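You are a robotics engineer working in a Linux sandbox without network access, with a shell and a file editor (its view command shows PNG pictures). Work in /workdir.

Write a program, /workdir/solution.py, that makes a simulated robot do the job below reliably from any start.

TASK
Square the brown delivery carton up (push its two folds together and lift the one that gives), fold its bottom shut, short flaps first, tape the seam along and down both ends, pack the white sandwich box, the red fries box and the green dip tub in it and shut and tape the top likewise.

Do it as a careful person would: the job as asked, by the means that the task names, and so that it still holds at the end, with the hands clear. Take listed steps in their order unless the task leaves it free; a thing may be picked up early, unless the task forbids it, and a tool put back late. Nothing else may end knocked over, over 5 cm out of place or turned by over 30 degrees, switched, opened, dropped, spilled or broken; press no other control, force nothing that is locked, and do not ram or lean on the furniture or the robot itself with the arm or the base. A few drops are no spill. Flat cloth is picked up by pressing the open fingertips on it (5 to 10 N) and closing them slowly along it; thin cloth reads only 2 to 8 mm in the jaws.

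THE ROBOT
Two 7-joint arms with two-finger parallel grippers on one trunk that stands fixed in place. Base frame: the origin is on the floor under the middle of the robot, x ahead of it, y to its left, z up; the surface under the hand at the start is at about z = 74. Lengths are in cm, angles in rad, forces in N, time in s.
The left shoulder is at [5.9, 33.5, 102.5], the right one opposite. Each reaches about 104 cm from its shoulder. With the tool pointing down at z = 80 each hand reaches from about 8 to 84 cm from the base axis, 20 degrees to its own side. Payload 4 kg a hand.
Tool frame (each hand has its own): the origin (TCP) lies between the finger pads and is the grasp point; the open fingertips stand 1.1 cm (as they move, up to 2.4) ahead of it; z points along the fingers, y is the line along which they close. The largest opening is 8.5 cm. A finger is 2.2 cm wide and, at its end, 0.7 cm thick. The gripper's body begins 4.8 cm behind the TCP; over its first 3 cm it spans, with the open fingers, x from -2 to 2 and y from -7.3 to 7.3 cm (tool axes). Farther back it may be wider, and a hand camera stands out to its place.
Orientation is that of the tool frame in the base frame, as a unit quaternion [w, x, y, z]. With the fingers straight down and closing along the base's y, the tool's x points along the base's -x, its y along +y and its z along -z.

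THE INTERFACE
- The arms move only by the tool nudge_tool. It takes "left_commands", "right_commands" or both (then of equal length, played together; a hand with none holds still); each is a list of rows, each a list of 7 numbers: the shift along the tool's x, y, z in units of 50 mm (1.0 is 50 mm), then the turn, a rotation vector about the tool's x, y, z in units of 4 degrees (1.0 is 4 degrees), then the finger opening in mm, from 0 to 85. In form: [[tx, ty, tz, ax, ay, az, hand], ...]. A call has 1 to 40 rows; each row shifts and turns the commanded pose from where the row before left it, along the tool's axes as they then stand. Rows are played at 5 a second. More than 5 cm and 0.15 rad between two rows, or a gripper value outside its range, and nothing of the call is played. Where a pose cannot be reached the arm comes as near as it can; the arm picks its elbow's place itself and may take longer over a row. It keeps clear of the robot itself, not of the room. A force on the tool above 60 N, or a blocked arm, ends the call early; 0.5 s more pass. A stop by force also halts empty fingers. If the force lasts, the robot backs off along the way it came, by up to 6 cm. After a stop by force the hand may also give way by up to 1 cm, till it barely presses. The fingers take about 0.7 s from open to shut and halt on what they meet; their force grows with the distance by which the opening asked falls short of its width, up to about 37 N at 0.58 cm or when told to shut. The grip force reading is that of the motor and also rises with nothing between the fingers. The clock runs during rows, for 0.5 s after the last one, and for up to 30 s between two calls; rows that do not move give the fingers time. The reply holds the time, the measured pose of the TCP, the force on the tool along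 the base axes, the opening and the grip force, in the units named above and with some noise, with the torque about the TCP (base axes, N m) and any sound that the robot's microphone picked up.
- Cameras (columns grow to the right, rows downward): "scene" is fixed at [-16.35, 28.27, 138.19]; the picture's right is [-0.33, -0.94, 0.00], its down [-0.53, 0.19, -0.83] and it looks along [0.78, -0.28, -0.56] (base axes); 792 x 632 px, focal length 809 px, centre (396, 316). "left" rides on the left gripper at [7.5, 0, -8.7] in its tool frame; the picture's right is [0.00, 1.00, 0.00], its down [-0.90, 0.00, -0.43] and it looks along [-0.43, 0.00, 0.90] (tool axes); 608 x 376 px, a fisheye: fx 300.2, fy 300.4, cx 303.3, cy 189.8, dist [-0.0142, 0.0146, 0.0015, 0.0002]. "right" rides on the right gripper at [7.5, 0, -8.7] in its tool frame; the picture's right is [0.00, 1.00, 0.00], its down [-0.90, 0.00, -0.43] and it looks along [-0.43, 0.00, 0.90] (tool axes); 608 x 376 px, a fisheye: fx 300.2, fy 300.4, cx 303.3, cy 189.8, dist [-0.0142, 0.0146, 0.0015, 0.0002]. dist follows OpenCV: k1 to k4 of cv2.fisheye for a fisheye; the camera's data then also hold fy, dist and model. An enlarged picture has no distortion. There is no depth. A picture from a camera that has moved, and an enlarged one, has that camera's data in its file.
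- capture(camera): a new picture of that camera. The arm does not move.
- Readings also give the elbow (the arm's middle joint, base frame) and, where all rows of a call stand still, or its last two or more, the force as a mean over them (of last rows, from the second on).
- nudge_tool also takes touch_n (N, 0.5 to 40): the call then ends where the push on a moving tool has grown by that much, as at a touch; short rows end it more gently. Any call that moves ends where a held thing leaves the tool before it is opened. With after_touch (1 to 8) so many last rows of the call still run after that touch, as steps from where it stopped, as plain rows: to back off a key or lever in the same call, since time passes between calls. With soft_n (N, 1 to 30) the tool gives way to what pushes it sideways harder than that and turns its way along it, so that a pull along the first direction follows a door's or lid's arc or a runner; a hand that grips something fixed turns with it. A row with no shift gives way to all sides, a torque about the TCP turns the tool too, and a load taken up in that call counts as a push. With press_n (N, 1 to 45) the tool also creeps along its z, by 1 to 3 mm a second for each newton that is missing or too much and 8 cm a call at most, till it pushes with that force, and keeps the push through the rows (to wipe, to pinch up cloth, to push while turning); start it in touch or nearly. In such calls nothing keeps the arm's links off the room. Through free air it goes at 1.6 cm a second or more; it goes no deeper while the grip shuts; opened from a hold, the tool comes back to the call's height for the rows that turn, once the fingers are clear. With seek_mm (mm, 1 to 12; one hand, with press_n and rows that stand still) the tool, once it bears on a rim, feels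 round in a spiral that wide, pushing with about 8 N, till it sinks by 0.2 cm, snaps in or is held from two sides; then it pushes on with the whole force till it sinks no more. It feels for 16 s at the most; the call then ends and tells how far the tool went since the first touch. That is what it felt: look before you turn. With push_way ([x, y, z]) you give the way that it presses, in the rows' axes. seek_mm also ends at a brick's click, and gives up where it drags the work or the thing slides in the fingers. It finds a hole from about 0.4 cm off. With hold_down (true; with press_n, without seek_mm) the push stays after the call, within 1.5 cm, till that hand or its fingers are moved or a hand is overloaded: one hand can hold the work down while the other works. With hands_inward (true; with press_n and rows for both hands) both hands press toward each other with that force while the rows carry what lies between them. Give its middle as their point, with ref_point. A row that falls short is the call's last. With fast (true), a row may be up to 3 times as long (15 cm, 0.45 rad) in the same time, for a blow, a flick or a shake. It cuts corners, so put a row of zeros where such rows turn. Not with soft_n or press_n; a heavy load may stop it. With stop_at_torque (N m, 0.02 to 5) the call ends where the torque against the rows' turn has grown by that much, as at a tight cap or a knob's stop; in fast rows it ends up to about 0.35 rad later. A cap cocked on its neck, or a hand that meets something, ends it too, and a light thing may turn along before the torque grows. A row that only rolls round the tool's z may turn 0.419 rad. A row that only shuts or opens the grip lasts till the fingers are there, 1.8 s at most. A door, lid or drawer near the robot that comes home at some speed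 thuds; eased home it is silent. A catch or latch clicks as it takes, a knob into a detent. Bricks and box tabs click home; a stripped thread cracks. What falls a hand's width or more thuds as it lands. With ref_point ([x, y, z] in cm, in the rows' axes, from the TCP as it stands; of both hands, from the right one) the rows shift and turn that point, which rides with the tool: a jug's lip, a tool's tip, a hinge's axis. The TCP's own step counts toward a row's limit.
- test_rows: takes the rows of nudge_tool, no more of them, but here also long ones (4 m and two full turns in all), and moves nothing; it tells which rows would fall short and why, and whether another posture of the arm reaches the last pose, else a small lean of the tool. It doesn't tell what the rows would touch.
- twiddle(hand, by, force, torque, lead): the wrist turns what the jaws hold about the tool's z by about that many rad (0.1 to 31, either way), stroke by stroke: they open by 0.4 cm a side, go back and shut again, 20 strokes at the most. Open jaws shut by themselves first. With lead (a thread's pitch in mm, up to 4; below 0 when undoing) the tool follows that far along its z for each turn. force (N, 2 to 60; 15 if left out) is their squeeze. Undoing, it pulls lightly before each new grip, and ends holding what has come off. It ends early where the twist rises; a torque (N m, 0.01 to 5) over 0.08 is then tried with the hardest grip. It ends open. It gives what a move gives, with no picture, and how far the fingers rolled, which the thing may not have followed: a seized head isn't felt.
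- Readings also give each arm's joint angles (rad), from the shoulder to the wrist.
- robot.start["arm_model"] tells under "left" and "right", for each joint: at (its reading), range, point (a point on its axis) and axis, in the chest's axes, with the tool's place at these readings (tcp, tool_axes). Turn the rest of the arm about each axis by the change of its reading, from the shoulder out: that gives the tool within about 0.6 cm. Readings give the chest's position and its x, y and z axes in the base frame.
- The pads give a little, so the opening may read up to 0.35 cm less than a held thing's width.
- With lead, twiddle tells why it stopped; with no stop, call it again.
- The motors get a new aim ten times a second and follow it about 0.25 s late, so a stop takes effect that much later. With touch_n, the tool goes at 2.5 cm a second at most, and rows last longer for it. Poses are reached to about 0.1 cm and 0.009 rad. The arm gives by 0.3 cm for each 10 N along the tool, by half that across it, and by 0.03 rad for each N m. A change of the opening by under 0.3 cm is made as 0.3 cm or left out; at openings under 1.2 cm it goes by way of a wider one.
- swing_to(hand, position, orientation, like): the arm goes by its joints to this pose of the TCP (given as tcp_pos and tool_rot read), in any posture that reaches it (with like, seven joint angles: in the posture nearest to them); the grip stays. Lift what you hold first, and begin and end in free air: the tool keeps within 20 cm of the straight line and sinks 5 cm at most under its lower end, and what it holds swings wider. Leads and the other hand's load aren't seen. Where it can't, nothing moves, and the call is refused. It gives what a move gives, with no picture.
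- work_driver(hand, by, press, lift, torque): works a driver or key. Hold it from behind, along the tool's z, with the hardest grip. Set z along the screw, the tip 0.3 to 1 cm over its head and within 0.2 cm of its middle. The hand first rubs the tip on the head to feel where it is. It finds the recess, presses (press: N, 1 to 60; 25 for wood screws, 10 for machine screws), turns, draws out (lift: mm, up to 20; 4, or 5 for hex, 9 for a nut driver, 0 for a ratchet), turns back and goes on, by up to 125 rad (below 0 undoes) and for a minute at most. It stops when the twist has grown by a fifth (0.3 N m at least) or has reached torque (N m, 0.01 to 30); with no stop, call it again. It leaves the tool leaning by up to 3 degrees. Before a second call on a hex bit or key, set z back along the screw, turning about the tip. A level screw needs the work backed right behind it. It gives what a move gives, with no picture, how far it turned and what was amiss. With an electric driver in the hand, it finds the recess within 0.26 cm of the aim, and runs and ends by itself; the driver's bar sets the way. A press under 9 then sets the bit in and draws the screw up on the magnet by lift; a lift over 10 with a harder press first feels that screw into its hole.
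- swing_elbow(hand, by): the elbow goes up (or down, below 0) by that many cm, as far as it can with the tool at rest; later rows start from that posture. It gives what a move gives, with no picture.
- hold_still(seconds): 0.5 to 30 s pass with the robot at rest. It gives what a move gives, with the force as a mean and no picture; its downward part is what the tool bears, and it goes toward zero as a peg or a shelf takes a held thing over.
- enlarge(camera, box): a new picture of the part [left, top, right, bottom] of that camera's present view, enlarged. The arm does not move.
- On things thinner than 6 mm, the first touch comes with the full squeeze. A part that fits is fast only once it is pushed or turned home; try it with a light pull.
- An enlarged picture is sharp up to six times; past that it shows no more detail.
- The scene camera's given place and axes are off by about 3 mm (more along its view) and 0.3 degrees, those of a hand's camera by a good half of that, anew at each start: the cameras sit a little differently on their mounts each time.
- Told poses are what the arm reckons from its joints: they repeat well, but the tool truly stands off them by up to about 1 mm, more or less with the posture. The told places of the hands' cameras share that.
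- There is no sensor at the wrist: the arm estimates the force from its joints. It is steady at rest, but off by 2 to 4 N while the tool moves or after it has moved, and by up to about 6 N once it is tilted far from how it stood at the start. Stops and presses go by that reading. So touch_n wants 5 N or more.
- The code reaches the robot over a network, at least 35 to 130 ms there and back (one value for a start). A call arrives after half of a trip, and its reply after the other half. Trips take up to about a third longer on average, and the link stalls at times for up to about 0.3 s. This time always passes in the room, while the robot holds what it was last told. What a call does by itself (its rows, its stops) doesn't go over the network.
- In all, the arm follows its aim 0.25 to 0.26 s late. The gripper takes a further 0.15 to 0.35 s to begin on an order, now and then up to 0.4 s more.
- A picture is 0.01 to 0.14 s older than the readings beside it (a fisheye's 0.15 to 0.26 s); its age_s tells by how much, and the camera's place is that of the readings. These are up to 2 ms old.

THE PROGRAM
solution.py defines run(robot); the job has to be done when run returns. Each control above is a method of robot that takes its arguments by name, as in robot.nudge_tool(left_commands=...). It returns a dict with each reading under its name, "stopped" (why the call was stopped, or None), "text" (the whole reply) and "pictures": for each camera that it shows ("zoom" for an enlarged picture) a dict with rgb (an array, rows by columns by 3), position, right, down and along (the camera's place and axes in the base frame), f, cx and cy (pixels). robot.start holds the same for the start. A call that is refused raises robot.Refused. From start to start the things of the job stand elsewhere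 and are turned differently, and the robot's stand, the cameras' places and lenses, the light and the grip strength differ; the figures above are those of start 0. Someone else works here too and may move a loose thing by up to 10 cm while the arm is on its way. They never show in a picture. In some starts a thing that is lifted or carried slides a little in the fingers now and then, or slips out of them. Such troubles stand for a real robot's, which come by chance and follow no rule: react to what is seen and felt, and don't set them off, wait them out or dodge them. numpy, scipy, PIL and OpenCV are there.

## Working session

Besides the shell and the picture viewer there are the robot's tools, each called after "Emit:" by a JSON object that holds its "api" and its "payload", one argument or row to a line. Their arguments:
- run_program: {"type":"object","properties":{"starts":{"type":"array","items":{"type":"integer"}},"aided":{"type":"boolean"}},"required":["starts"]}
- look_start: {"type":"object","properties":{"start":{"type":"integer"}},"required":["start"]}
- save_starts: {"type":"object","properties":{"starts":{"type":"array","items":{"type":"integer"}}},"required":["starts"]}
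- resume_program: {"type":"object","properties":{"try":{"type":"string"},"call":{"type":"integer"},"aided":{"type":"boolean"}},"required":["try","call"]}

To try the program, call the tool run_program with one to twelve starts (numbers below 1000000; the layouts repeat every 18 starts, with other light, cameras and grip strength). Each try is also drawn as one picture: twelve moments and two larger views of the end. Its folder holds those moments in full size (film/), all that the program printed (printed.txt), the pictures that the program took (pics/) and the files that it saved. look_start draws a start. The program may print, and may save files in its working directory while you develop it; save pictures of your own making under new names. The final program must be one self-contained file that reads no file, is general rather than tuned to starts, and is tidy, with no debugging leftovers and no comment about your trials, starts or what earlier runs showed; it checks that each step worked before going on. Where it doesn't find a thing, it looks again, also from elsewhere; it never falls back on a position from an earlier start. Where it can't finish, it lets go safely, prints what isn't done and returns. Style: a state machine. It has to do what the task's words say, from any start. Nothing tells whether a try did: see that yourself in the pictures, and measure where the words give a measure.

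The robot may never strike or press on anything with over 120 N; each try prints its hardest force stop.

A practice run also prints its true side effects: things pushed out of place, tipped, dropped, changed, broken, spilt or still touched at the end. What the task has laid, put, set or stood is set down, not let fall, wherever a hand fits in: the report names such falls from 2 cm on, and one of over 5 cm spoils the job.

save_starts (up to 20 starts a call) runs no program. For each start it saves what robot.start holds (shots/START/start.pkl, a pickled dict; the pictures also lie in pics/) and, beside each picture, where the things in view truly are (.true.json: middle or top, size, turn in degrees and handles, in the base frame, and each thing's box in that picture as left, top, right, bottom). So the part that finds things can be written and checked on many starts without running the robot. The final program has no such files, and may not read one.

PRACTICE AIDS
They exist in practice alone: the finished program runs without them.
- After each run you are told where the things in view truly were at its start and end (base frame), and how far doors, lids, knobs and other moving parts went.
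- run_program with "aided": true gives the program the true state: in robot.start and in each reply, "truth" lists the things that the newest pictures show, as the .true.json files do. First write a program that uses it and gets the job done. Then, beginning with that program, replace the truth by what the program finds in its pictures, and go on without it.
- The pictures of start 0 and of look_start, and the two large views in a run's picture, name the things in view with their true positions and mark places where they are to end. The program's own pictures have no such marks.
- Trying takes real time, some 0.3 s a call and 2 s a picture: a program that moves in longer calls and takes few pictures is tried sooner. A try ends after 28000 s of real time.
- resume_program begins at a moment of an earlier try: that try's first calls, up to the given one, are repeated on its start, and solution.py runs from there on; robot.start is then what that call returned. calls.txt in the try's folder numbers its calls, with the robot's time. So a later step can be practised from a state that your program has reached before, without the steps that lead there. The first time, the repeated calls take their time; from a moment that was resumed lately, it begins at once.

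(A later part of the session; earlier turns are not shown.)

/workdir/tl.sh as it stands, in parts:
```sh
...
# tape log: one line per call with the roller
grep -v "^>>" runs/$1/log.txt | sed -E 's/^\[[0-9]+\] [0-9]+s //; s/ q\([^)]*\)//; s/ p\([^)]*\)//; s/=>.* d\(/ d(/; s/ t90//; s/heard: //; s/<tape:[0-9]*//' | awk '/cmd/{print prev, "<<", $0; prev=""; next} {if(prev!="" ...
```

```bash
cd /workdir; for s in 272 284; do echo "== $s"; grep -m1 -B24 -A3 "!! turn" runs/043_start$s/log.txt | sed -E 's/ like\([^)]*\)//; s/the force on the tool passed its limit/LIM/; s/\(the readings.*one//' | cut -c1-290; done
```

```text
== 272
   see gun  (99.9 -32.0) 29 err(-0.3 -0.1) -0.9 (0.65 1.00 12270.80) 4.1s
>> inspect at call 173
[174] 392s watch:212<inspect:569 |r p(18.0 -5.0 30.9) e(-18.9 -14.8 20.9) F(-1 1 -2) w8.52/0 q(-0.1 0.7 0.3 0.9 -0.7 1.5 -0.7)
[175] 396s watch:212<inspect:569 swing_to |l p(-19.3 9.9 22.2) e(-2.0 3.2 -7.1) F(0 -0 -1) q(-0.5 0.9 -1.1 1.6 0.4 0.4 0.8)
[176] 399s watch:212<inspect:569 swing_to |l p(-23.0 -2.1 25.9) e(-3.7 -12.0 3.7) F(-2 2 -1) q(-0.7 0.8 -1.1 2.2 0.8 -0.4 0.2)
[177] 401s watch:212<inspect:569 |l p(-23.0 -2.0 25.9) e(0.1 0.1 0.0) F(-1 2 -1) w8.52/0 q(-0.7 0.8 -1.1 2.2 0.8 -0.4 0.2)
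   see likeliest  (1, 90, 90, 90, 90)  1.2s
   see taped  True  0.1s
>> turn at call 180
[181] 407s close_in:148<carry:343 |r p(19.5 -0.3 19.2) e(1.5 5.2 -11.8) F(-2 -0 -3) q(-0.1 1.0 0.2 0.8 -0.9 1.4 -0.7) => lbf=90 fbf=90 lw=90 Kbf=90 rbf=90 d(0.0 -0.1) 0 t90
[182] 408s close_in:148<carry:343 swing_to |l p(-20.4 -3.2 30.1) e(2.5 -0.6 4.2) F(0 2 -2) w8.52/0 q(-0.7 0.7 -1.1 2.2 0.6 -0.5 0.1)
[183] 412s close_in:148<carry:343 swing_to |l p(-16.9 -0.3 27.3) e(3.5 2.9 -2.8) F(0 1 -3) w8.52/0 q(0.1 0.7 -0.8 2.3 -0.5 -1.2 -1.2)
[184] 414s close_in:148<carry:343 swing_to |l p(-19.4 -0.8 18.0) e(-2.5 -0.5 -9.3) F(-1 1 -1) w8.52/0 q(0.2 0.9 -0.8 2.3 -0.7 -1.3 -1.3)
[185] 415s close_in:148<carry:343 |l p(-19.4 -0.8 18.0) e(0.0 -0.0 0.0) F(-1 1 -1) w6.04/0 q(0.2 0.9 -0.8 2.3 -0.7 -1.3 -1.3)
   see carton  (67.5 -10.4) -63 err(0.2 0.3) -0.6 (0.96 0.85 93789.40) 1.2s
[189] 418s carry:345<turn:311 |l p(-16.3 -0.8 14.0) e(3.2 0.3 -4.0) F(-1 3 -3) w6.04/0 q(0.2 1.0 -0.7 2.2 -0.6 -1.4 -1.3) |r p(16.6 -0.4 15.1) e(-2.7 -0.1 -4.1) F(-2 4 -2) q(-0.1 1.0 0.2 1.0 -0.9 1.3 -0.6) => lbf=90 fbf=90 lw=90 Kbf=90 rbf=90 d(-0.2 -0.3) 1 t90
[190] 420s carry:346<turn:311 |l p(-14.2 -0.7 14.0) e(2.2 0.0 -0.0) F(-6 3 -1) w6.08/0 q(0.3 1.0 -0.7 2.1 -0.7 -1.3 -1.3) |r p(14.6 -0.5 15.0) e(-2.0 -0.1 -0.1) F(5 1 -4) q(-0.1 1.0 0.2 1.1 -0.9 1.2 -0.6) => lbf=90 fbf=90 lw=90 Kbf=90 rbf=90 d(0.2 -0.3) 1 t90
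[191] 426s carry:350<turn:311 |l p(-13.9 0.4 10.9) e(-0.0 1.2 -3.1) F(-8 2 1) w6.08/1 q(-0.3 1.4 -1.4 1.3 -2.4 -1.0 0.3) |r p(14.8 -0.2 11.8) e(0.8 0.1 -3.3) F(4 3 0) q(-0.1 1.0 0.2 1.1 -0.9 1.2 -0.6) => lbf=90 fbf=90 lw=90 Kbf=90 Ktf=6 rbf=90 d(0.4 1.8) 0 t153
[192] 428s carry:351<turn:311 |l p(-13.9 0.3 9.8) e(-0.3 0.0 -1.1) F(-6 1 -0) w6.08/1 q(-0.3 1.4 -1.4 1.3 -2.4 -1.0 0.3) |r p(14.8 -0.3 10.5) e(0.5 -0.1 -1.1) F(3 3 -1) q(-0.1 1.0 0.2 1.1 -0.9 1.2 -0.5) => lbf=90 fbf=90 lw=90 Kbf=90 Ktf=5 rbf=90 d(0.5 2.3) 0 t162
[193] 429s carry:352<turn:311 |l p(-15.2 0.3 9.9) e(-1.6 -0.0 0.1) F(1 1 1) w6.04/0 q(-0.4 1.4 -1.4 1.3 -2.4 -1.0 0.3) |r p(15.9 -0.2 10.4) e(1.6 -0.0 -0.1) F(-1 1 -2) q(-0.1 1.1 0.2 1.0 -0.9 1.2 -0.6) => lbf=90 fbf=90 lw=90 Kbf=90 rbf=90 d(0.2 2.3) 2 t180
[194] 432s carry:353<turn:311 |l p(-19.2 0.2 13.7) e(-4.1 -0.1 3.9) F(-0 2 -2) w6.04/0 q(-0.5 1.4 -1.4 1.4 -2.5 -1.0 0.3) |r p(19.9 -0.2 14.2) e(4.1 -0.1 3.7) F(-1 1 -3) q(-0.2 1.1 0.2 0.8 -0.9 1.3 -0.6)
   see likeliest  (2, 90, 0, 0, 0)  1.1s
>> turn at call 197
[198] 438s close_in:148<carry:343 |r p(11.1 -6.3 19.5) e(-5.1 4.4 5.1) F(1 -1 1) q(-0.3 1.3 -0.1 0.6 -1.0 1.6 -0.1) STOP stopped in row 20 (right hand): LIM at 64 N (the readings are from after the stop); the commanded pose is now the m => lw=90 d(0.8 1.9) -28 t180
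!! turn: an arm was stopped: stopped in row 20 (right hand): LIM at 64 N 
[199] 440s back_off:140<recover:81 |l p(-17.1 9.7 13.7) e(0.0 -0.0 0.0) F(-1 3 -2) w7.04/0 q(-0.5 1.4 -1.4 1.4 -2.5 -1.0 0.3)
[200] 442s back_off:141<recover:81 |l p(-18.5 12.9 18.3) e(-1.4 3.2 4.6) F(-0 1 -1) w7.04/0 q(-0.5 1.3 -1.5 1.3 -2.5 -1.1 0.3)
[201] 444s back_off:140<recover:81 |r p(11.1 -6.3 19.6) e(0.0 0.0 0.1) F(0 0 1) w1.04/0 q(-0.3 1.3 -0.1 0.6 -1.0 1.6 -0.1)
== 284
   see gun  (71.9 -63.3) -1 err(0.0 0.0) 0.1 (0.92 1.00 10547.00) 1.3s
>> inspect at call 210
[211] 487s watch:212<inspect:569 |r p(18.0 -4.8 31.0) e(-23.8 11.6 21.0) F(1 -0 -0) w8.52/0 q(-0.4 0.6 -0.0 1.2 -0.5 1.3 -0.6) => Kbf=90 rbf=90 fbf=90 lbf=90 lw=90 d(-0.1 0.0) 0 t90
[212] 493s watch:212<inspect:569 swing_to |l p(-23.0 -2.0 25.9) e(-5.7 -8.7 -3.3) F(0 1 -2) q(-0.5 0.8 -1.1 2.2 0.5 -0.4 0.4)
[213] 495s watch:212<inspect:569 |l p(-23.0 -2.0 25.9) e(0.0 -0.0 0.0) F(0 1 -2) w8.52/0 q(-0.5 0.8 -1.1 2.2 0.5 -0.4 0.4)
   see likeliest  (1, 90, 90, 90, 90)  1.3s
   see taped  True  0.1s
>> turn at call 216
[217] 501s close_in:148<carry:343 |r p(19.5 -0.1 19.1) e(1.0 4.9 -11.8) F(0 -1 0) q(-0.4 0.9 -0.0 1.0 -0.6 1.3 -0.7) => Kbf=90 rbf=90 fbf=90 lbf=90 lw=90 d(0.4 -0.2) 0 t90
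[218] 507s close_in:148<carry:343 swing_to |l p(-19.3 -0.8 18.0) e(3.2 1.4 -7.9) F(3 1 -1) w8.52/0 q(0.4 0.8 -0.7 2.2 -0.8 -1.3 -1.3)
[219] 509s close_in:148<carry:343 |l p(-19.3 -0.8 18.0) e(-0.0 0.0 0.0) F(3 1 -1) w6.04/0 q(0.4 0.8 -0.7 2.2 -0.8 -1.3 -1.3)
   see carton  (61.7 -20.0) -71 err(-0.7 0.3) -2.6 (0.96 0.80 85640.20) 2.9s
[223] 513s carry:345<turn:311 |l p(-16.3 -0.7 14.1) e(2.7 0.8 -4.0) F(2 2 0) w6.04/0 q(0.4 1.0 -0.7 2.1 -0.7 -1.3 -1.3) |r p(16.6 -0.2 15.2) e(-3.3 -0.7 -4.0) F(0 -0 -1) q(-0.4 0.8 -0.1 1.3 -0.7 1.1 -0.7) => Kbf=90 rbf=90 fbf=90 lbf=90 lw=90 d(0.7 -0.2) 3 t90
[224] 516s carry:346<turn:311 |l p(-14.2 -0.6 14.0) e(2.2 0.2 -0.1) F(-3 1 1) w6.08/1 q(0.4 1.0 -0.7 2.0 -0.7 -1.3 -1.3) |r p(14.5 -0.3 15.1) e(-2.1 -0.1 -0.0) F(6 -0 -0) q(-0.4 0.8 -0.1 1.3 -0.7 1.1 -0.7) => Kbf=90 rbf=90 fbf=90 lbf=90 lw=90 d(0.1 -0.1) 2 t90
[225] 522s carry:350<turn:311 |l p(-12.8 -0.9 11.2) e(1.1 -0.1 -2.9) F(-7 1 2) w5.84/2 q(-0.2 1.4 -1.4 1.2 -2.4 -0.9 0.2) |r p(16.0 -0.5 11.8) e(1.9 -0.3 -3.3) F(5 -0 5) q(-0.4 0.9 -0.1 1.3 -0.7 1.1 -0.6) => Kbf=90 rbf=90 fbf=90 lbf=90 lw=90 d(1.6 -0.7) 2 t90
[226] 524s carry:351<turn:311 |l p(-12.7 -0.9 10.0) e(-0.3 0.1 -0.8) F(-6 -0 2) w5.96/2 q(-0.2 1.4 -1.4 1.2 -2.4 -0.9 0.2) |r p(16.0 -0.5 10.7) e(0.5 -0.0 -0.9) F(5 0 4) q(-0.4 0.9 -0.1 1.3 -0.7 1.1 -0.6) => Kbf=90 rbf=90 fbf=90 lbf=90 lw=90 d(1.7 -0.8) 3 t90
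[227] 525s carry:352<turn:311 |l p(-14.0 -1.0 9.8) e(-1.6 -0.1 0.0) F(2 -0 -2) w5.84/0 q(-0.2 1.4 -1.4 1.3 -2.4 -0.9 0.2) |r p(17.1 -0.4 10.5) e(1.5 0.0 -0.0) F(-0 -0 -0) q(-0.4 0.9 -0.1 1.3 -0.7 1.1 -0.6) => Kbf=90 rbf=90 fbf=90 lbf=90 lw=90 d(1.5 -0.8) 3 t90
[228] 527s carry:353<turn:311 |l p(-18.0 -1.2 13.7) e(-4.1 -0.2 3.9) F(2 -1 -1) w5.84/0 q(-0.3 1.4 -1.4 1.4 -2.4 -0.9 0.2) |r p(21.0 -0.3 14.4) e(4.0 0.1 3.8) F(-1 -0 1) q(-0.4 0.9 -0.0 1.1 -0.6 1.3 -0.6)
   see likeliest  (2, 90, 0, 0, 0)  1.2s
>> turn at call 231
[232] 534s close_in:148<carry:343 |l p(-19.5 -2.7 13.3) e(-6.8 -10.4 -0.3) F(2 -0 -2) w5.84/0 q(1.2 1.1 -0.3 1.2 -1.9 -1.6 -1.2) => lw=90 d(0.0 -7.0) -48 t90
[233] 537s close_in:148<carry:343 swing_to |r p(14.7 -35.5 44.7) e(1.7 -13.9 30.3) F(-0 -0 0) q(-0.7 0.5 -0.0 1.1 -0.7 1.3 -0.6)
[234] 540s close_in:148<carry:343 swing_to |r p(13.6 -21.1 45.2) e(-1.1 14.4 0.5) F(0 -2 0) q(-0.4 0.8 0.3 0.7 -1.3 1.8 0.0)
[235] 541s close_in:148<carry:343 swing_to |r p(10.0 -7.5 20.8) e(-3.7 13.6 -24.4) F(-0 1 5) q(-0.2 1.2 0.4 0.6 -1.4 1.9 0.1) STOP stopped (right hand): LIM at 60 N (the readings are from after the stop); the commanded pose is now the measured on => lw=90 d(-0.3 -6.2) -48 t90
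!! turn: the right arm does not get there
[236] 543s back_off:140<recover:81 |l p(-19.5 -2.7 13.4) e(-0.0 -0.0 0.0) F(2 1 -0) w6.84/0 q(1.2 1.1 -0.3 1.2 -1.9 -1.6 -1.2) => lw=90 d(-0.4 -6.3) -48 t90
[237] 545s back_off:141<recover:81 |l p(-22.4 -6.3 16.4) e(-2.9 -3.6 3.1) F(2 -2 -0) w6.84/0 q(1.3 1.1 -0.3 1.2 -1.9 -1.7 -1.1)
[238] 547s back_off:140<recover:81 |r p(10.0 -7.5 21.1) e(0.0 -0.0 0.3) F(0 2 5) w0.92/0 q(-0.2 1.2 0.4 0.6 -1.3 1.9 0.1) => lw=90 ftf=2 d(-0.4 -6.4) -48 t90
```

```bash
cd /workdir; ls; wc -l src/*; grep -n "def " src/30_eyes.py src/50_job.py
```

```text
__pycache__
build.sh
dev
dry.sh
dry3.sh
lg.sh
log.txt
mk.sh
mont.py
pics
rk.sh
rl.sh
runs
shots
solution.py
src
start0
tl.sh
tmp
vt.sh
   163 src/10_geometry.py
   323 src/20_arms.py
   366 src/30_eyes.py
   431 src/40_poses.py
   715 src/50_job.py
  1998 total
src/30_eyes.py:4:def prism(outline, depth, cuts=3):
src/30_eyes.py:10:def block(length, width, low, high, middle=(0, 0)):
src/30_eyes.py:15:def drum(*rims):
src/30_eyes.py:21:def carton_model(shape):
src/30_eyes.py:60:def square(size):
src/30_eyes.py:64:def filled(mask, gap=3):
src/30_eyes.py:72:def colour_maps(rgb, scale):
src/30_eyes.py:97:    def __init__(self, picture, arms):
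src/30_eyes.py:117:    def project(self, points):
src/30_eyes.py:122:    def sample(self, image, points):
src/30_eyes.py:127:    def tint(self, points):
src/30_eyes.py:132:    def outline(self, solids, pose):
src/30_eyes.py:140:    def score(self, model, pose):
src/30_eyes.py:144:    def _balls(self, balls):
src/30_eyes.py:153:def refine(views, model, pose, step=2.0, finest=0.06):
src/30_eyes.py:155:    def score(trial):
src/30_eyes.py:175:def agreement(views, model, pose):
src/30_eyes.py:186:def search(views, model, middle, radius, yaws, spacing, keep=6):
src/30_eyes.py:208:def best_fit(views, model, starts):
src/30_eyes.py:210:    def merit(pose):
src/30_eyes.py:218:def pale_oblongs(views, grid, length, width):
src/30_eyes.py:225:    def mean(values, size, witnesses=1):
src/30_eyes.py:240:    def __init__(self, robot, arms):
src/30_eyes.py:244:    def look(self):
src/30_eyes.py:254:    def find(self, model, middle, radius, yaws, spacing, guess=None, least=0.68, fewest=150):
src/30_eyes.py:271:    def survey(self):
src/30_eyes.py:282:    def table_edge(self, flat):
src/30_eyes.py:298:    def carton(self, guess, shape):
src/30_eyes.py:301:    def likeliest(self, box, shapes):
src/30_eyes.py:307:    def taped(self, box, deck):
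src/30_eyes.py:318:    def tails(self, box, turns):
src/30_eyes.py:329:    def gun(self, guess):
src/30_eyes.py:332:    def fallen_gun(self, guess):
src/30_eyes.py:345:    def overturned_gun(self, guess):
src/30_eyes.py:349:    def food(self, name, guess):
src/30_eyes.py:356:    def tumbled_sandwich(self, guess):
src/50_job.py:6:    def __init__(self, job, spot, push):
src/50_job.py:11:    def load(self):
src/50_job.py:14:    def overloaded(self):
src/50_job.py:17:    def land(self):
src/50_job.py:28:    def roll(self, *strokes):
src/50_job.py:39:    def lift(self, *offsets, to):
src/50_job.py:50:    def __init__(self, robot):
src/50_job.py:60:    def run(self, state):
src/50_job.py:72:    def recover(self, state, trouble):
src/50_job.py:101:    def deck(self):
src/50_job.py:104:    def room(self, points):
src/50_job.py:111:    def clearance(self, points):
src/50_job.py:119:    def lead(self, **order):
src/50_job.py:125:    def rise(self, *hands, height):
src/50_job.py:132:    def back_off(self):
src/50_job.py:144:    def close_in(self, name, place, find, ways, near=2.0):
src/50_job.py:157:    def look_around(self, name, place, find, hands):
src/50_job.py:166:    def slide(self, name, place, hands, handy):
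src/50_job.py:171:        def gap(shift):
src/50_job.py:198:    def stand_by(self, hand):
src/50_job.py:205:    def find_carton(self, near=2.0, **ways):
src/50_job.py:210:    def watch(self):
src/50_job.py:214:    def looks_like(self, *shapes):
src/50_job.py:221:    def survey(self):
src/50_job.py:236:    def make_room(self):
src/50_job.py:249:    def square(self):
src/50_job.py:257:        def slid(flat, angle):
src/50_job.py:261:        def hands(flat, angles, gap=0.0, height=0.0):
src/50_job.py:271:        def ahead(flat):
src/50_job.py:290:    def check_square(self):
src/50_job.py:297:    def draw_in(self):
src/50_job.py:308:    def turn(self):
src/50_job.py:321:    def carry(self, goal, angle):
src/50_job.py:327:        def hands(box, *stages):
src/50_job.py:339:        def go(*stages, **order):
src/50_job.py:356:    def put_right(self):
src/50_job.py:366:    def fold_short(self):
src/50_job.py:370:        def flaps(angles, shift=0 * X):
src/50_job.py:388:    def fold_long(self):
src/50_job.py:394:        def flap(angles, grip=0, back=0.0):
src/50_job.py:421:    def fetch_gun(self):
src/50_job.py:424:        def way(gun):
src/50_job.py:440:    def lower(self, hand, tool, name):
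src/50_job.py:445:    def take_handle(self, tool):
src/50_job.py:452:    def fallen_gun(self, guess):
src/50_job.py:456:    def locate_gun(self):
src/50_job.py:465:    def lift_gun(self):
src/50_job.py:467:        def way(gun):
src/50_job.py:477:    def slide_gun(self):
src/50_job.py:481:    def push_gun(self):
src/50_job.py:494:    def overturn_gun(self):
src/50_job.py:496:        def way(gun):
src/50_job.py:511:    def gun_upright(self):
src/50_job.py:514:    def roller(self, *spots):
src/50_job.py:518:    def tape(self):
src/50_job.py:547:    def cut_tape(self, spot):
src/50_job.py:556:    def return_gun(self):
src/50_job.py:567:    def inspect(self):
src/50_job.py:584:    def grip(self, hand, name, food, packing=False):
src/50_job.py:587:    def pack(self):
src/50_job.py:596:    def put_in(self):
src/50_job.py:612:    def locate_food(self):
src/50_job.py:625:    def pass_on(self):
src/50_job.py:631:        def spot(held):
src/50_job.py:642:    def slide_food(self):
src/50_job.py:648:    def pick(self, hand, name, lift, goal, packing=False):
src/50_job.py:652:        def grip(place):
src/50_job.py:659:        def way(place):
src/50_job.py:678:    def set_down(self, hand, place, height=7):
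src/50_job.py:689:    def put_back(self):
src/50_job.py:695:    def release(self, hand):
src/50_job.py:701:    def finish(self):
src/50_job.py:705:    def give_up(self):
src/50_job.py:713:def run(robot):
```

```bash
cd /workdir; cat dev/v0.py; cat vt.sh; cat rl.sh; cat build.sh
```

```text
import pickle,json,time,sys,glob
from PIL import Image
np.set_printoptions(precision=2,suppress=True,linewidth=200)
L=json.load(open('dev/layouts.json'))
TN = {SANDWICH: 'white sandwich box', FRIES: 'red fries box', TUB: 'green dip tub', GUN: 'red tape gun', CARTON:'brown delivery carton'}
class R: pass
ST0=pickle.load(open("shots/0/start.pkl","rb"))
def arms_of(reading,carrying=None):
    r=R(); r.start={**ST0,**reading}; a=Arms(r,None)
    if carrying:
        a.carrying=carrying
        for h,t in carrying.items():
            if t: a.held[h]=gun_grip() if t==GUN else food_grip(t,36 if t==TUB else 5)
    return a
def overlay(v,colour,items=(),raw=False):
    im=v.rgb.copy()
    if not raw:
        m=v.maps[colour]; im[m>.5]=(im[m>.5]*.5+np.array([255,0,255])*.5).astype(np.uint8); z=np.abs(m)<.01; im[z]=(im[z]*.6+np.array([0,0,255])*.4).astype(np.uint8)
    for model,pose,col in items:
        for solids in model.values():
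            cv2.drawContours(im,cv2.findContours(v.outline(solids,pose),cv2.RETR_LIST,cv2.CHAIN_APPROX_NONE)[0],-1,col,1)
    return im
def sheet(ims,cols,w,name='tmp/m.png',labels=None):
    h=int(w*.66); W=np.zeros((h*((len(ims)+cols-1)//cols),w*cols,3),np.uint8)
    for k,im in enumerate(ims):
        s=min(w/im.shape[1],h/im.shape[0]); im=cv2.resize(im,None,fx=s,fy=s,interpolation=cv2.INTER_AREA)[:h,:w]
        if labels: cv2.putText(im,str(labels[k]),(3,16),0,.55,(255,255,0),1)
        W[h*(k//cols):h*(k//cols)+im.shape[0],w*(k%cols):w*(k%cols)+im.shape[1]]=im
    Image.fromarray(W).save(name)
def start_views(s):
    st=pickle.load(open(f'shots/{s}/start.pkl','rb')); a=arms_of(st)
    return [View(st['pictures'][c],a) for c in ('scene','left','right')]

def unplain(v):
    if isinstance(v,tuple) and v and isinstance(v[0],str) and v[0]=='Pose': return Pose(v[1],v[2])
    if isinstance(v,tuple) and v and isinstance(v[0],str) and v[0]=='Shape': return Shape(*v[1:])
    if isinstance(v,list): return [unplain(x) for x in v]
    return v
def load(f):
    r=pickle.load(open(f,'rb'))
    for k in ('guess','shape','shapes','held'):
        if k in r: r[k]=unplain(r[k])
    for p in r['pics'].values(): p['rgb']=cv2.imdecode(p['png'],1)
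    return r
class Rb:
    def __init__(s,pics): s.pics=pics
    def capture(s,camera): return {'pictures':s.pics}
def eyes_of(r):
    a=arms_of(r['reading'],r['carrying'])
    if r.get('held'):
        for h,v in zip(HANDS,r['held']):
            if v: a.held[h]=v
    return Eyes(Rb(r['pics']),a)
#!/bin/bash
cd /workdir; n=$1; shift; cat src/10_geometry.py src/20_arms.py src/3*.py src/40_poses.py dev/v0.py dev/$n.py > tmp/t_$n.py; python3 tmp/t_$n.py "$@"
#!/bin/bash
# rl.sh RUN_startN fromCall toCall : compact log by call numbers
awk -v a=$2 -v b=$3 '/^\[/{n=substr($1,2)+0} n>=a&&n<=b' runs/$1/log.txt | sed -E "${Q:+s/XXXX//;#}s/ q\([^)]*\)//g; s/ like\([^)]*\)//; s/close_in:[0-9]*<//; s/ e\(-?0\.[01] -?0\.[01] -?0\.[01]\)//g; s/ w8\.5[0-9]\/0//g; s/ p\([^)]*\)( e\([^)]*\))?( F[^)]*\) ROL)/\1\2/; s/ M\([^)]*\)//; s/'hardest press[^']*'//; s/ \[\]//; s/heard: //; s/ t90//; s/hand out of reach, approached as far as the arm can/OOR/; ${F:+s/XXXX//;#}s/=>.* d\(/ d(/" | cut -c1-${W:-200}
#!/bin/bash
# build.sh            -> final solution.py
# build.sh stub|log [extra.py] [025_start4:123 ...] [stop=inspect,pack] -> with dev hook (resumable at these state entries)
cd /workdir
python3 - "$@" <<'P'
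import sys,glob,json,pickle
a=sys.argv[1:]
parts=[open(f).read().rstrip('\n') for f in sorted(glob.glob('src/*.py'))]
s='\n\n\n'.join(parts)+'\n'
if a:
    am=pickle.load(open('shots/0/start.pkl','rb'))['arm_model']; res={}
    for x in a[1:]:
        if ':' in x:
            run,n=x.split(':'); T={l.split()[0]:float(l.split()[1]) for l in open(f'runs/{run}/calls.txt') if l[0].isdigit()}
            res[T[n]]=json.load(open(f'runs/{run}/states.json'))[n]
    stop=[y for x in a if x.startswith('stop=') for y in x[5:].split(',')]
    s+=f"STUB={a[0]=='stub'}\nRESUME={res}\nSTOP_AT={stop}\nARM_MODEL={am}\n"+open('dev/hook.py').read()
    for f in a[1:]:
        if f.endswith('.py'): s+=open(f).read()
open('solution.py','w').write(s); compile(s,'solution.py','exec'); print(len(s.splitlines()),'lines')
P
```

```bash
cd /workdir; cat src/30_eyes.py
```

```text
# ------------------------------------------------------------------------------ models of the things
# A model maps a colour to the convex solids that show it; a solid is an array of points on its edges.

def prism(outline, depth, cuts=3):
    """The solid that a polygon sweeps along a vector."""
    ring = np.concatenate([np.linspace(a, b, cuts, endpoint=False) for a, b in zip(outline, np.roll(outline, -1, 0))])
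    return np.concatenate([ring, ring + depth])


def block(length, width, low, high, middle=(0, 0)):
    corners = [vec(middle[0] + i * length / 2, middle[1] + j * width / 2, low) for i, j in ((1, 1), (-1, 1), (-1, -1), (1, -1))]
    return prism(np.array(corners), (high - low) * Z)


def drum(*rims):
    """A round solid from pairs of radius and height."""
    return np.array([vec(r * c, r * s, z) for r, z in rims for c, s in map(cos_sin, range(0, 360, 15))])


@lru_cache(None)
def carton_model(shape):
    c, s = cos_sin(shape.shear)
    top = vec(17 * c, 0, 0.4 + 17 * s)
    folds = [vec(-12.2, 0, -8.7), vec(12.2, 0, -8.7), vec(12.2, 0, -8.7) + top, vec(-12.2, 0, -8.7) + top]
    near, far = (shape.near, shape.far) if shape.turns == BOTTOM_UP else (shape.far, shape.near)
    upper = (near, shape.short, far, shape.short)
    ends = {-1: upper if shape.turns <= BOTTOM_UP else (90,) * 4, 1: upper if shape.turns == UPRIGHT else (0,) * 4}
    panels = []
    for index, (a, b) in enumerate(zip(folds, folds[1:] + folds[:1])):
        along = unit(b - a)
        inward = np.cross(along, Y)
        rim = HALF_WALL * Y
        panels.append(prism(np.array([a - rim, b - rim, b + rim, a + rim]) - 0.2 * inward, 0.4 * inward, 6))
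        for end, angles in ends.items():
            c, s = cos_sin(angles[index])
            reach, normal = FLAP * (c * end * Y + s * inward), c * inward - s * end * Y
            p, q = a + end * rim + 0.5 * along, b + end * rim - 0.5 * along
            panels.append(prism(np.array([p, q, q + reach, p + reach]) - 0.2 * normal, 0.4 * normal, 6))
    stance = Pose(MIDDLE[shape.turns] * Z, rot(X, -90 * shape.turns))
    return {'brown': [stance.point(panel) for panel in panels]}


MODELS = {GUN: {'red': [block(13, 2.2, -1.4, 1.4, (-12.5, -2.8))], 'hub': [drum((3.6, 2.5))],
                'warm': [drum((5.4, -2.4), (5.4, 2.4))]},
          SANDWICH: {'print': [np.vstack([block(12.8, 5.0, 4.3, 4.3), block(9, 5.4, 2.4, 2.6)])]},
          FRIES: {'red': [block(10.5, 5.4, 0, 4.0)]},
          TUB: {'green': [drum((2.1, 0), (2.6, 3.4), (2.6, 3.8))]}}
# The tape gun with its loose tape, and how it may come to rest: on its back, or on edge in one of three ways.
FALLEN = {'red': MODELS[GUN]['red'],
          'warm': MODELS[GUN]['warm'] + [prism(np.array([vec(4.7, 2.6, -2.4), vec(9.5, -6.6, -2.4), vec(10.5, -7.2, -2.4)]), 4.8 * Z)]}
STANCES = [Pose(GUN_HEIGHT * Z, np.eye(3)),
           *(Pose(height * Z, rot(X, -90) @ rot(Z, pitch)) for height, pitch in ((5.4, -21.5), (5.4, 50), (6, 186.4)))]
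# The tape gun on its face, from the handle's end: its white back plate hides most of the roll.
FACE_DOWN = {'red': [block(9, 2.2, -1.9, 0.9, (2, 0))], 'warm': [block(5.6, 2.4, 2.4, 2.4, (16.5, -6.3))],
             'bare': [block(11, 4.5, 2.9, 2.9, (14, -1))]}


# ------------------------------------------------------------------------------------------ seeing

def square(size):
    return np.ones((size, size), np.uint8)


def filled(mask, gap=3):
    """The convex hulls of a mask's patches, taken across small gaps."""
    mask = cv2.morphologyEx(mask.astype(np.uint8), cv2.MORPH_CLOSE, square(gap))
    for outline in cv2.findContours(mask, cv2.RETR_EXTERNAL, cv2.CHAIN_APPROX_SIMPLE)[0]:
        cv2.fillConvexPoly(mask, cv2.convexHull(outline), 1)
    return mask > 0


def colour_maps(rgb, scale):
    """For each of the things' colours a map, 1 where it shows and -1 where not; scale is in pixels a cm."""
    image = cv2.GaussianBlur(rgb.astype(np.float32), (0, 0), 0.8)
    high, low = image.max(2), image.min(2)
    grey = (high - low < 0.24 * high) & (high > 70) & (high < 245)
    cast = np.median(image[grey] / image[grey].mean(1, keepdims=True), 0) if grey.sum() > 2000 else np.ones(3)
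    burnt = np.clip((image - 240) / 12, 0, 1).max(2, keepdims=True)
    r, g, b = np.moveaxis(np.log((image + 6) / (cast + burnt * (1 - cast))), 2, 0)
    redness, yellowness = r - g, g - b
    brown = (yellowness > np.where(g > np.log(252), 0.07, 0.17)) & (redness > -0.04) & (redness < 1.1 * yellowness + 0.05)
    red = (redness > 0.3) & (redness > 2 * yellowness)
    green = (redness < -0.15) & (yellowness > 0.12)
    pinkness = (redness - 0.8 * excess(yellowness)).astype(np.float32)
    paper = cv2.dilate(low, square(7)) > 0.5 * np.percentile(low, 85)
    paper &= cv2.dilate(cv2.morphologyEx(filled(red).astype(np.uint8), cv2.MORPH_OPEN, square(int(2 * scale))), square(9)) == 0
    ink = cv2.morphologyEx(excess(pinkness), cv2.MORPH_TOPHAT, square(9)) * paper * high
    strokes = (ink > 5) & (cv2.blur(ink, (int(scale),) * 2) > 1.8)
    masks = {'brown': brown, 'warm': brown | red, 'bare': ~(brown | red), 'red': filled(red), 'hub': filled(red),
             'green': filled(green), 'print': filled(strokes, int(1.3 * scale) | 1)}
    return {colour: mask.astype(np.float32) * 2 - 1 for colour, mask in masks.items()}


class View:
    """A picture without lens distortion, and for each colour a map: 1 seen, -1 not there, 0 hidden."""

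    def __init__(self, picture, arms):
        axes = np.column_stack([picture['right'], picture['down'], picture['along']])
        self.camera = Pose(np.array(picture['position'], float), axes)
        self.rgb, self.f = np.ascontiguousarray(picture['rgb']), picture['f']
        self.centre, self.weight = np.array([picture['cx'], picture['cy']]) - 0.5, 0.4
        masks = colour_maps(self.rgb, np.clip(0.8 * self.f * max(-axes[2, 2], 0.6) / max(self.camera.p[2] - TABLE - 5, 1), 5, 16))
        if picture.get('model') == 'fisheye':
            lens = np.array([[self.f, 0, self.centre[0]], [0, picture['fy'], self.centre[1]], [0, 0, 1]])
            self.f, self.centre, self.weight = 260, np.array([400.0, 240.0]), 1.0
            plain = np.array([[260, 0, 400], [0, 260, 240], [0, 0, 1.0]])
            maps = cv2.fisheye.initUndistortRectifyMap(lens, np.array(picture['dist'], float), np.eye(3), plain, (800, 480), cv2.CV_32FC1)
            self.rgb = cv2.remap(self.rgb, *maps, cv2.INTER_LINEAR)
            masks = {colour: cv2.remap(mask, *maps, cv2.INTER_LINEAR) for colour, mask in masks.items()}
        self.size = self.rgb.shape[:2]
        self.shade = np.log(cv2.GaussianBlur(self.rgb.max(2).astype(np.float32), (0, 0), 1) + 8)
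        self.shade -= np.percentile(self.shade, 75)
        self.robot = self._balls(np.vstack([arms.balls(hand) for hand in HANDS]))
        held = self._balls(np.vstack([placed(arms.load(hand), arms.pose(hand)) for hand in HANDS]))
        self.maps = {colour: np.where(held | self.robot & (mask < 0), 0, mask) for colour, mask in masks.items()}

    def project(self, points):
        """Pixels and depths."""
        local = self.camera.local(points)
        return self.centre + self.f * local[..., :2] / np.maximum(local[..., 2:], 0.1), local[..., 2]

    def sample(self, image, points):
        pixels = self.project(points)[0].astype(np.float32)
        values = cv2.remap(image, pixels.reshape(-1, *pixels.shape[-2:]), None, cv2.INTER_LINEAR)
        return values.reshape(pixels.shape[:-1] + image.shape[2:])

    def tint(self, points):
        """How much more red than green and than blue there is at the points."""
        colours = self.sample(np.log(cv2.GaussianBlur(self.rgb.astype(np.float32), (0, 0), 2) + 6), points)
        return colours[..., :1] - colours[..., 1:]

    def outline(self, solids, pose):
        mask = np.zeros(self.size, np.uint8)
        for solid in solids:
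            pixels, depth = self.project(pose.point(solid))
            if np.count_nonzero(depth > 1.5) > 2:
                cv2.fillConvexPoly(mask, cv2.convexHull((16 * pixels[depth > 1.5]).astype(np.int32)), 1, shift=4)
        return mask

    def score(self, model, pose):
        return self.weight * sum(cv2.sumElems(cv2.copyTo(self.maps[colour], self.outline(solids, pose)))[0]
                                 for colour, solids in model.items())

    def _balls(self, balls):
        mask = np.zeros(self.size, np.uint8)
        shell = np.array([unit(vec(*p)) for p in product((-1, 0, 1), repeat=3) if any(p)])
        for centre, radius in zip(balls[:, :3], balls[:, 3]):
            if self.camera.local(centre)[2] > 2 * radius or np.linalg.norm(centre - self.camera.p) > 16:
                mask |= self.outline([1.08 * radius * shell], Pose(centre, np.eye(3)))
        return mask > 0


def refine(views, model, pose, step=2.0, finest=0.06):
    """Slide and turn a model on the table till it covers the most of its colours."""
    def score(trial):
        return sum(view.score(model, trial) for view in views)

    radius = max(np.hypot(solid[:, 0], solid[:, 1]).max() for solids in model.values() for solid in solids)
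    moves = sorted((m for m in product((-1, 0, 1), repeat=3) if 0 < np.abs(m).sum() < 3), key=lambda m: np.abs(m).sum())
    start, best = pose, score(pose)
    for _ in range(200):
        for x, y, turn in moves:
            trial = pose @ Pose(vec(x, y, 0) * step, rot(Z, 80 * turn * step / radius))
            value = score(trial)
            if value > best and np.linalg.norm(trial.p - start.p) < 12:
                best, pose = value, trial
                break
        else:
            step /= 2
            if step < finest:
                break
    return pose, best


def agreement(views, model, pose):
    """Share of the model's outline that has its colours, share of the rim round it that has not, pixels seen."""
    totals = np.zeros((len(model), 4))
    for view, (index, (colour, solids)) in product(views, enumerate(model.items())):
        inner, evidence = view.outline(solids, pose), view.maps[colour]
        rim = cv2.dilate(inner, square(15)) > cv2.dilate(inner, square(7))
        totals[index] += [view.weight * np.count_nonzero(sign * evidence[part] > 0.1) for part in (inner > 0, rim) for sign in (1, -1)]
    hits, misses, spilt, clear = totals.T
    return (hits / (hits + misses + 1)).min(), clear[0] / (spilt[0] + clear[0] + 1), hits[0]


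def search(views, model, middle, radius, yaws, spacing, keep=6):
    """The best few places on a grid round the middle, judged by points inside the model."""
    span = np.arange(-radius, radius + 0.01, spacing)
    grid = middle + np.stack(np.meshgrid(span, span, [0.0]), -1)[:, :, 0]
    rng = np.random.default_rng(0)
    points = {colour: np.concatenate([rng.dirichlet(np.full(len(solid), 2 / len(solid)), 36 // len(solids) + 1) @ solid for solid in solids])
              for colour, solids in model.items()}
    colour, inner = next(iter(points.items()))
    near = np.max([view.sample(view.maps[colour], grid + inner[:, 2].mean() * Z) for view in views], 0)
    places = grid[cv2.dilate(near, square(5)) > 0][:30000]
    if not len(places):
        return []
    scores = np.array([sum(view.sample(view.maps[colour], places[:, None] + inner @ rot(Z, yaw).T).sum(1)
                           for view in views for colour, inner in points.items()) for yaw in yaws])
    found = []
    while len(found) < keep and np.isfinite(scores.max()):
        turn, index = np.unravel_index(scores.argmax(), scores.shape)
        found.append(Pose(places[index], rot(Z, yaws[turn])))
        scores[:, np.linalg.norm(places - places[index], axis=1) < 5] = -np.inf
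    return found


def best_fit(views, model, starts):
    """The fit from any of the starting places that the pictures bear out best."""
    def merit(pose):
        inner, rim, pixels = agreement(views, model, pose)
        return (inner + rim) * min(1, pixels / 150) + 0.03 * np.log(pixels + 1)

    pose = max((refine(views, model, start, 1.0, 0.3)[0] for start in starts), key=merit)
    return refine(views, model, pose, 0.4)[0]


def pale_oblongs(views, grid, length, width):
    """For each point of a grid: how plain the edges and the print of a pale, even oblong round it are. Sizes are in steps."""
    shades = np.array([view.sample(view.shade, grid) for view in views])
    bare, brown, ink = (np.array([view.sample(view.maps[colour], grid) for view in views]) for colour in ('bare', 'brown', 'print'))
    behind_card = np.array([cv2.dilate(cv2.erode(patches, square(9)), square(7)) for patches in brown]) >= 0
    shown = ((np.abs(bare) > 0.99) & ~behind_card).astype(np.float32)

    def mean(values, size, witnesses=1):
        return cv2.blur((values * shown).sum(0), size) / np.maximum(cv2.blur(shown.sum(0), size), witnesses)

    edges, slopes = [], np.gradient(shades, axis=(1, 2))
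    for axis, strip, half in ((0, (length - 8, 1), width // 2), (1, (1, width - 6), length // 2)):
        steps = np.abs([cv2.blur(slope, tuple(np.minimum(strip, 16))) for slope in slopes[axis]])
        sharp = steps - np.minimum(np.roll(steps, 3, axis + 1), np.roll(steps, -3, axis + 1))
        edges += [np.roll(mean(np.clip(sharp / 0.02, 0, 0.85) + np.clip(sharp / 0.4, 0, 0.25), strip), side * half, axis) for side in (-1, 1)]
    flaws = (bare < 0) | (shades < -0.4) | (np.hypot(*slopes) > np.where(ink > 0, 0.09, 0.03))
    return (np.min(edges, 0) + np.mean(edges, 0)) / 2 - mean(flaws, (length - 6, width - 6)) + 0.4 * mean(ink > 0, (length - 20, 3), 2)


class Eyes:
    """Finds the things in the three cameras' pictures."""

    def __init__(self, robot, arms):
        self.robot, self.arms = robot, arms
        self.views, self.taken = {}, None

    def look(self):
        """The views of the moment. A camera behind the tape gun shows nothing else."""
        if self.taken is not self.arms.reading:
            self.views, self.taken = {}, self.arms.reading
        cameras = [name for name in ('scene', *HANDS) if self.arms.carrying.get(name) != GUN]
        for name in cameras:
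            if name not in self.views:
                self.views[name] = View(self.robot.capture(camera=name)['pictures'][name], self.arms)
        return [self.views[name] for name in cameras]

    def find(self, model, middle, radius, yaws, spacing, guess=None, least=0.68, fewest=150):
        """Where a model fits in all pictures or at least in one, or None; a guess that fits well saves the search."""
        views = self.look()
        if guess:
            pose = best_fit(views, model, [guess])
            inner, rim, pixels = agreement(views, model, pose)
            if inner > 0.85 and rim > 0.8 and pixels > 1000:
                return pose
        starts = search(views, model, middle, radius, yaws, spacing) + [guess] * bool(guess)
        if starts:
            pose = best_fit(views, model, starts)
            for witnesses in (views, *([view] for view in views)):
                inner, rim, pixels = agreement(witnesses, model, pose)
                if inner > least and rim > 0.65 and pixels > fewest:
                    return pose
        return None

    def survey(self):
        """All the things that are in view."""
        middle, found = vec(65, -10, TABLE), {}
        found[CARTON] = self.find(carton_model(Shape(LYING, FLAT)), middle, 45, np.arange(-150, 10, 10), 2.5)
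        found[GUN] = self.find(MODELS[GUN], middle + GUN_HEIGHT * Z, 70, np.arange(-80, 120, 10), 1.2)
        found[FRIES] = self.find(MODELS[FRIES], middle + BOARD * Z, 70, np.arange(0, 180, 20), 1.2)
        if found[FRIES]:
            found[TUB] = self.find(MODELS[TUB], found[FRIES].p, 20, [0], 1.2)
            found[SANDWICH] = self.find(MODELS[SANDWICH], found[FRIES].p, 16, np.arange(0, 180, 20), 1.2)
        return {name: pose for name, pose in found.items() if pose}

    def table_edge(self, flat):
        """The table's near edge, as a pose whose y leads onto the table."""
        views = self.look()
        depths = np.arange(-32, -9, 0.25)
        strip = np.stack(np.meshgrid(np.arange(-40.0, 40), depths, [0.0]), -1)[:, :, 0]
        options = []
        for turn in range(-24, 25):
            frame, steps = flat @ Pose(0 * X, rot(Z, turn)), 0
            for view in views:
                seen = np.abs(view.sample(view.maps['brown'], frame.point(strip))) > 0.99
                values = view.sample(view.shade, frame.point(strip))
                steps = steps + (np.clip(values[6:] - values[:-6], -0.4, 0.6) * seen[6:] * seen[:-6]).sum(1)
            steps = np.convolve(steps, np.ones(5), 'same')
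            options.append((steps.max(), frame @ Pose(depths[steps.argmax() + 3] * Y, np.eye(3))))
        return max(options, key=lambda option: option[0])[1]

    def carton(self, guess, shape):
        return self.find(carton_model(shape), guess.p, 14, guess.yaw + np.arange(-30, 31, 10), 2.0, guess)

    def likeliest(self, box, shapes):
        views = self.look()
        fits = {shape: refine(views, carton_model(shape), box, 2.0, 0.1) for shape in shapes}
        shape = max(shapes, key=lambda shape: fits[shape][1])
        return shape, fits[shape][0]

    def taped(self, box, deck):
        """Whether a strip that is more orange than the card runs along the seam and down both ends."""
        stations = [(-HALF_LENGTH, -3), (-HALF_LENGTH, -1.5), *((x, 0) for x in range(-10, 11, 4)), (HALF_LENGTH, -1.5), (HALF_LENGTH, -3)]
        points = np.array([[vec(x, y, deck + z) for y in (-1.2, 1.2, -4.5, 4.5)] for x, z in stations])
        seen = np.zeros(len(stations), bool)
        for view, side in zip(self.look()[1:], (-1, 1)):
            tints = view.tint(box.point(points))
            contrast = tints[:, :2].mean(1) - tints[:, 2:].mean(1)
            seen |= (side * points[:, 0, 0] > -HALF_LENGTH) & (contrast > (0.04, 0.1)).any(1)
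        return seen.all()

    def tails(self, box, turns):
        """How plainly the ends of the bottom's tape show where they are after so many quarter turns."""
        stance, plainness = box @ Pose(MIDDLE[turns] * Z, rot(X, -90 * turns)), 0
        for view, side in zip(self.look()[1:], (-1, 1)):
            points = stance.point([[vec(side * HALF_LENGTH, y, z) for y in (-4.5, -3.5, -2.5) for z in across]
                                   for across in ((-1.5, -0.5, 0.5, 1.5), (-5.5, -4, 4, 5.5))])
            tints, seen = view.tint(points).sum(2), view.sample(view.maps['brown'], points) > 0.5
            if seen.sum(1).min() > 2:
                plainness += np.median(tints[0, seen[0]]) - np.median(tints[1, seen[1]])
        return plainness

    def gun(self, guess):
        return self.find(MODELS[GUN], guess.p, 30, np.arange(0, 360, 10), 1.0, guess._replace(R=rot(Z, guess.yaw)))

    def fallen_gun(self, guess):
        """The gun in the stance that fits best, or else on its face."""
        best, seen = 0, None
        for stance in STANCES:
            model = {colour: [stance.point(solid) for solid in solids] for colour, solids in FALLEN.items()}
            place = self.find(model, vec(*guess.p[:2], TABLE), 30, np.arange(0, 360, 10), 1.0, least=0.55)
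            if place:
                gun, hub = place @ stance, {'hub': MODELS[GUN]['hub']}
                score = sum(view.score(model, place) + (gun.local(view.camera.p)[2] > 3) * view.score(hub, gun) for view in self.look())
                if score / (20 + place.gap(guess)[0]) > best:
                    best, seen = score / (20 + place.gap(guess)[0]), gun
        return seen or self.overturned_gun(guess)

    def overturned_gun(self, guess):
        seen = self.find(FACE_DOWN, guess.p, 30, np.arange(0, 360, 10), 1.0)
        return seen and seen @ Pose(0 * X, rot(X, 180)) @ Pose(-GUN_END, np.eye(3))

    def food(self, name, guess):
        if name == TUB:
            seen = self.find(MODELS[TUB], guess.p, 40, [0], 1.0, guess)
            return seen and seen._replace(R=guess.R)
        seen = self.find(MODELS[name], guess.p, 22, guess.yaw + np.arange(-90, 90, 15), 1.0, guess, fewest=600 if name == SANDWICH else 150)
        return self.tumbled_sandwich(guess) if name == SANDWICH and not seen else seen

    def tumbled_sandwich(self, guess):
        """The sandwich box with any long side up, by the four edges of that side."""
        views, (length, *sides), span = self.look(), SIZE[SANDWICH], np.arange(-120, 120) / 4
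        grid = np.stack(np.meshgrid(span, span, [0.0]), -1)[:, :, 0]
        best, seen, distance = 0.53, None, np.linalg.norm(grid, axis=2)
        for (width, height), turn in product((sides, sides[::-1]), range(-90, 90, 3)):
            frame = Pose(guess.p, rot(Z, guess.yaw + turn))
            scores = pale_oblongs(views, frame.point(grid + height * Z), round(4 * length), round(4 * width)) * (distance < 23) - distance / 180
            if scores.max() > best:
                best, seen = scores.max(), frame._replace(p=frame.point(grid.reshape(-1, 3)[scores.argmax()]))
        return seen
```

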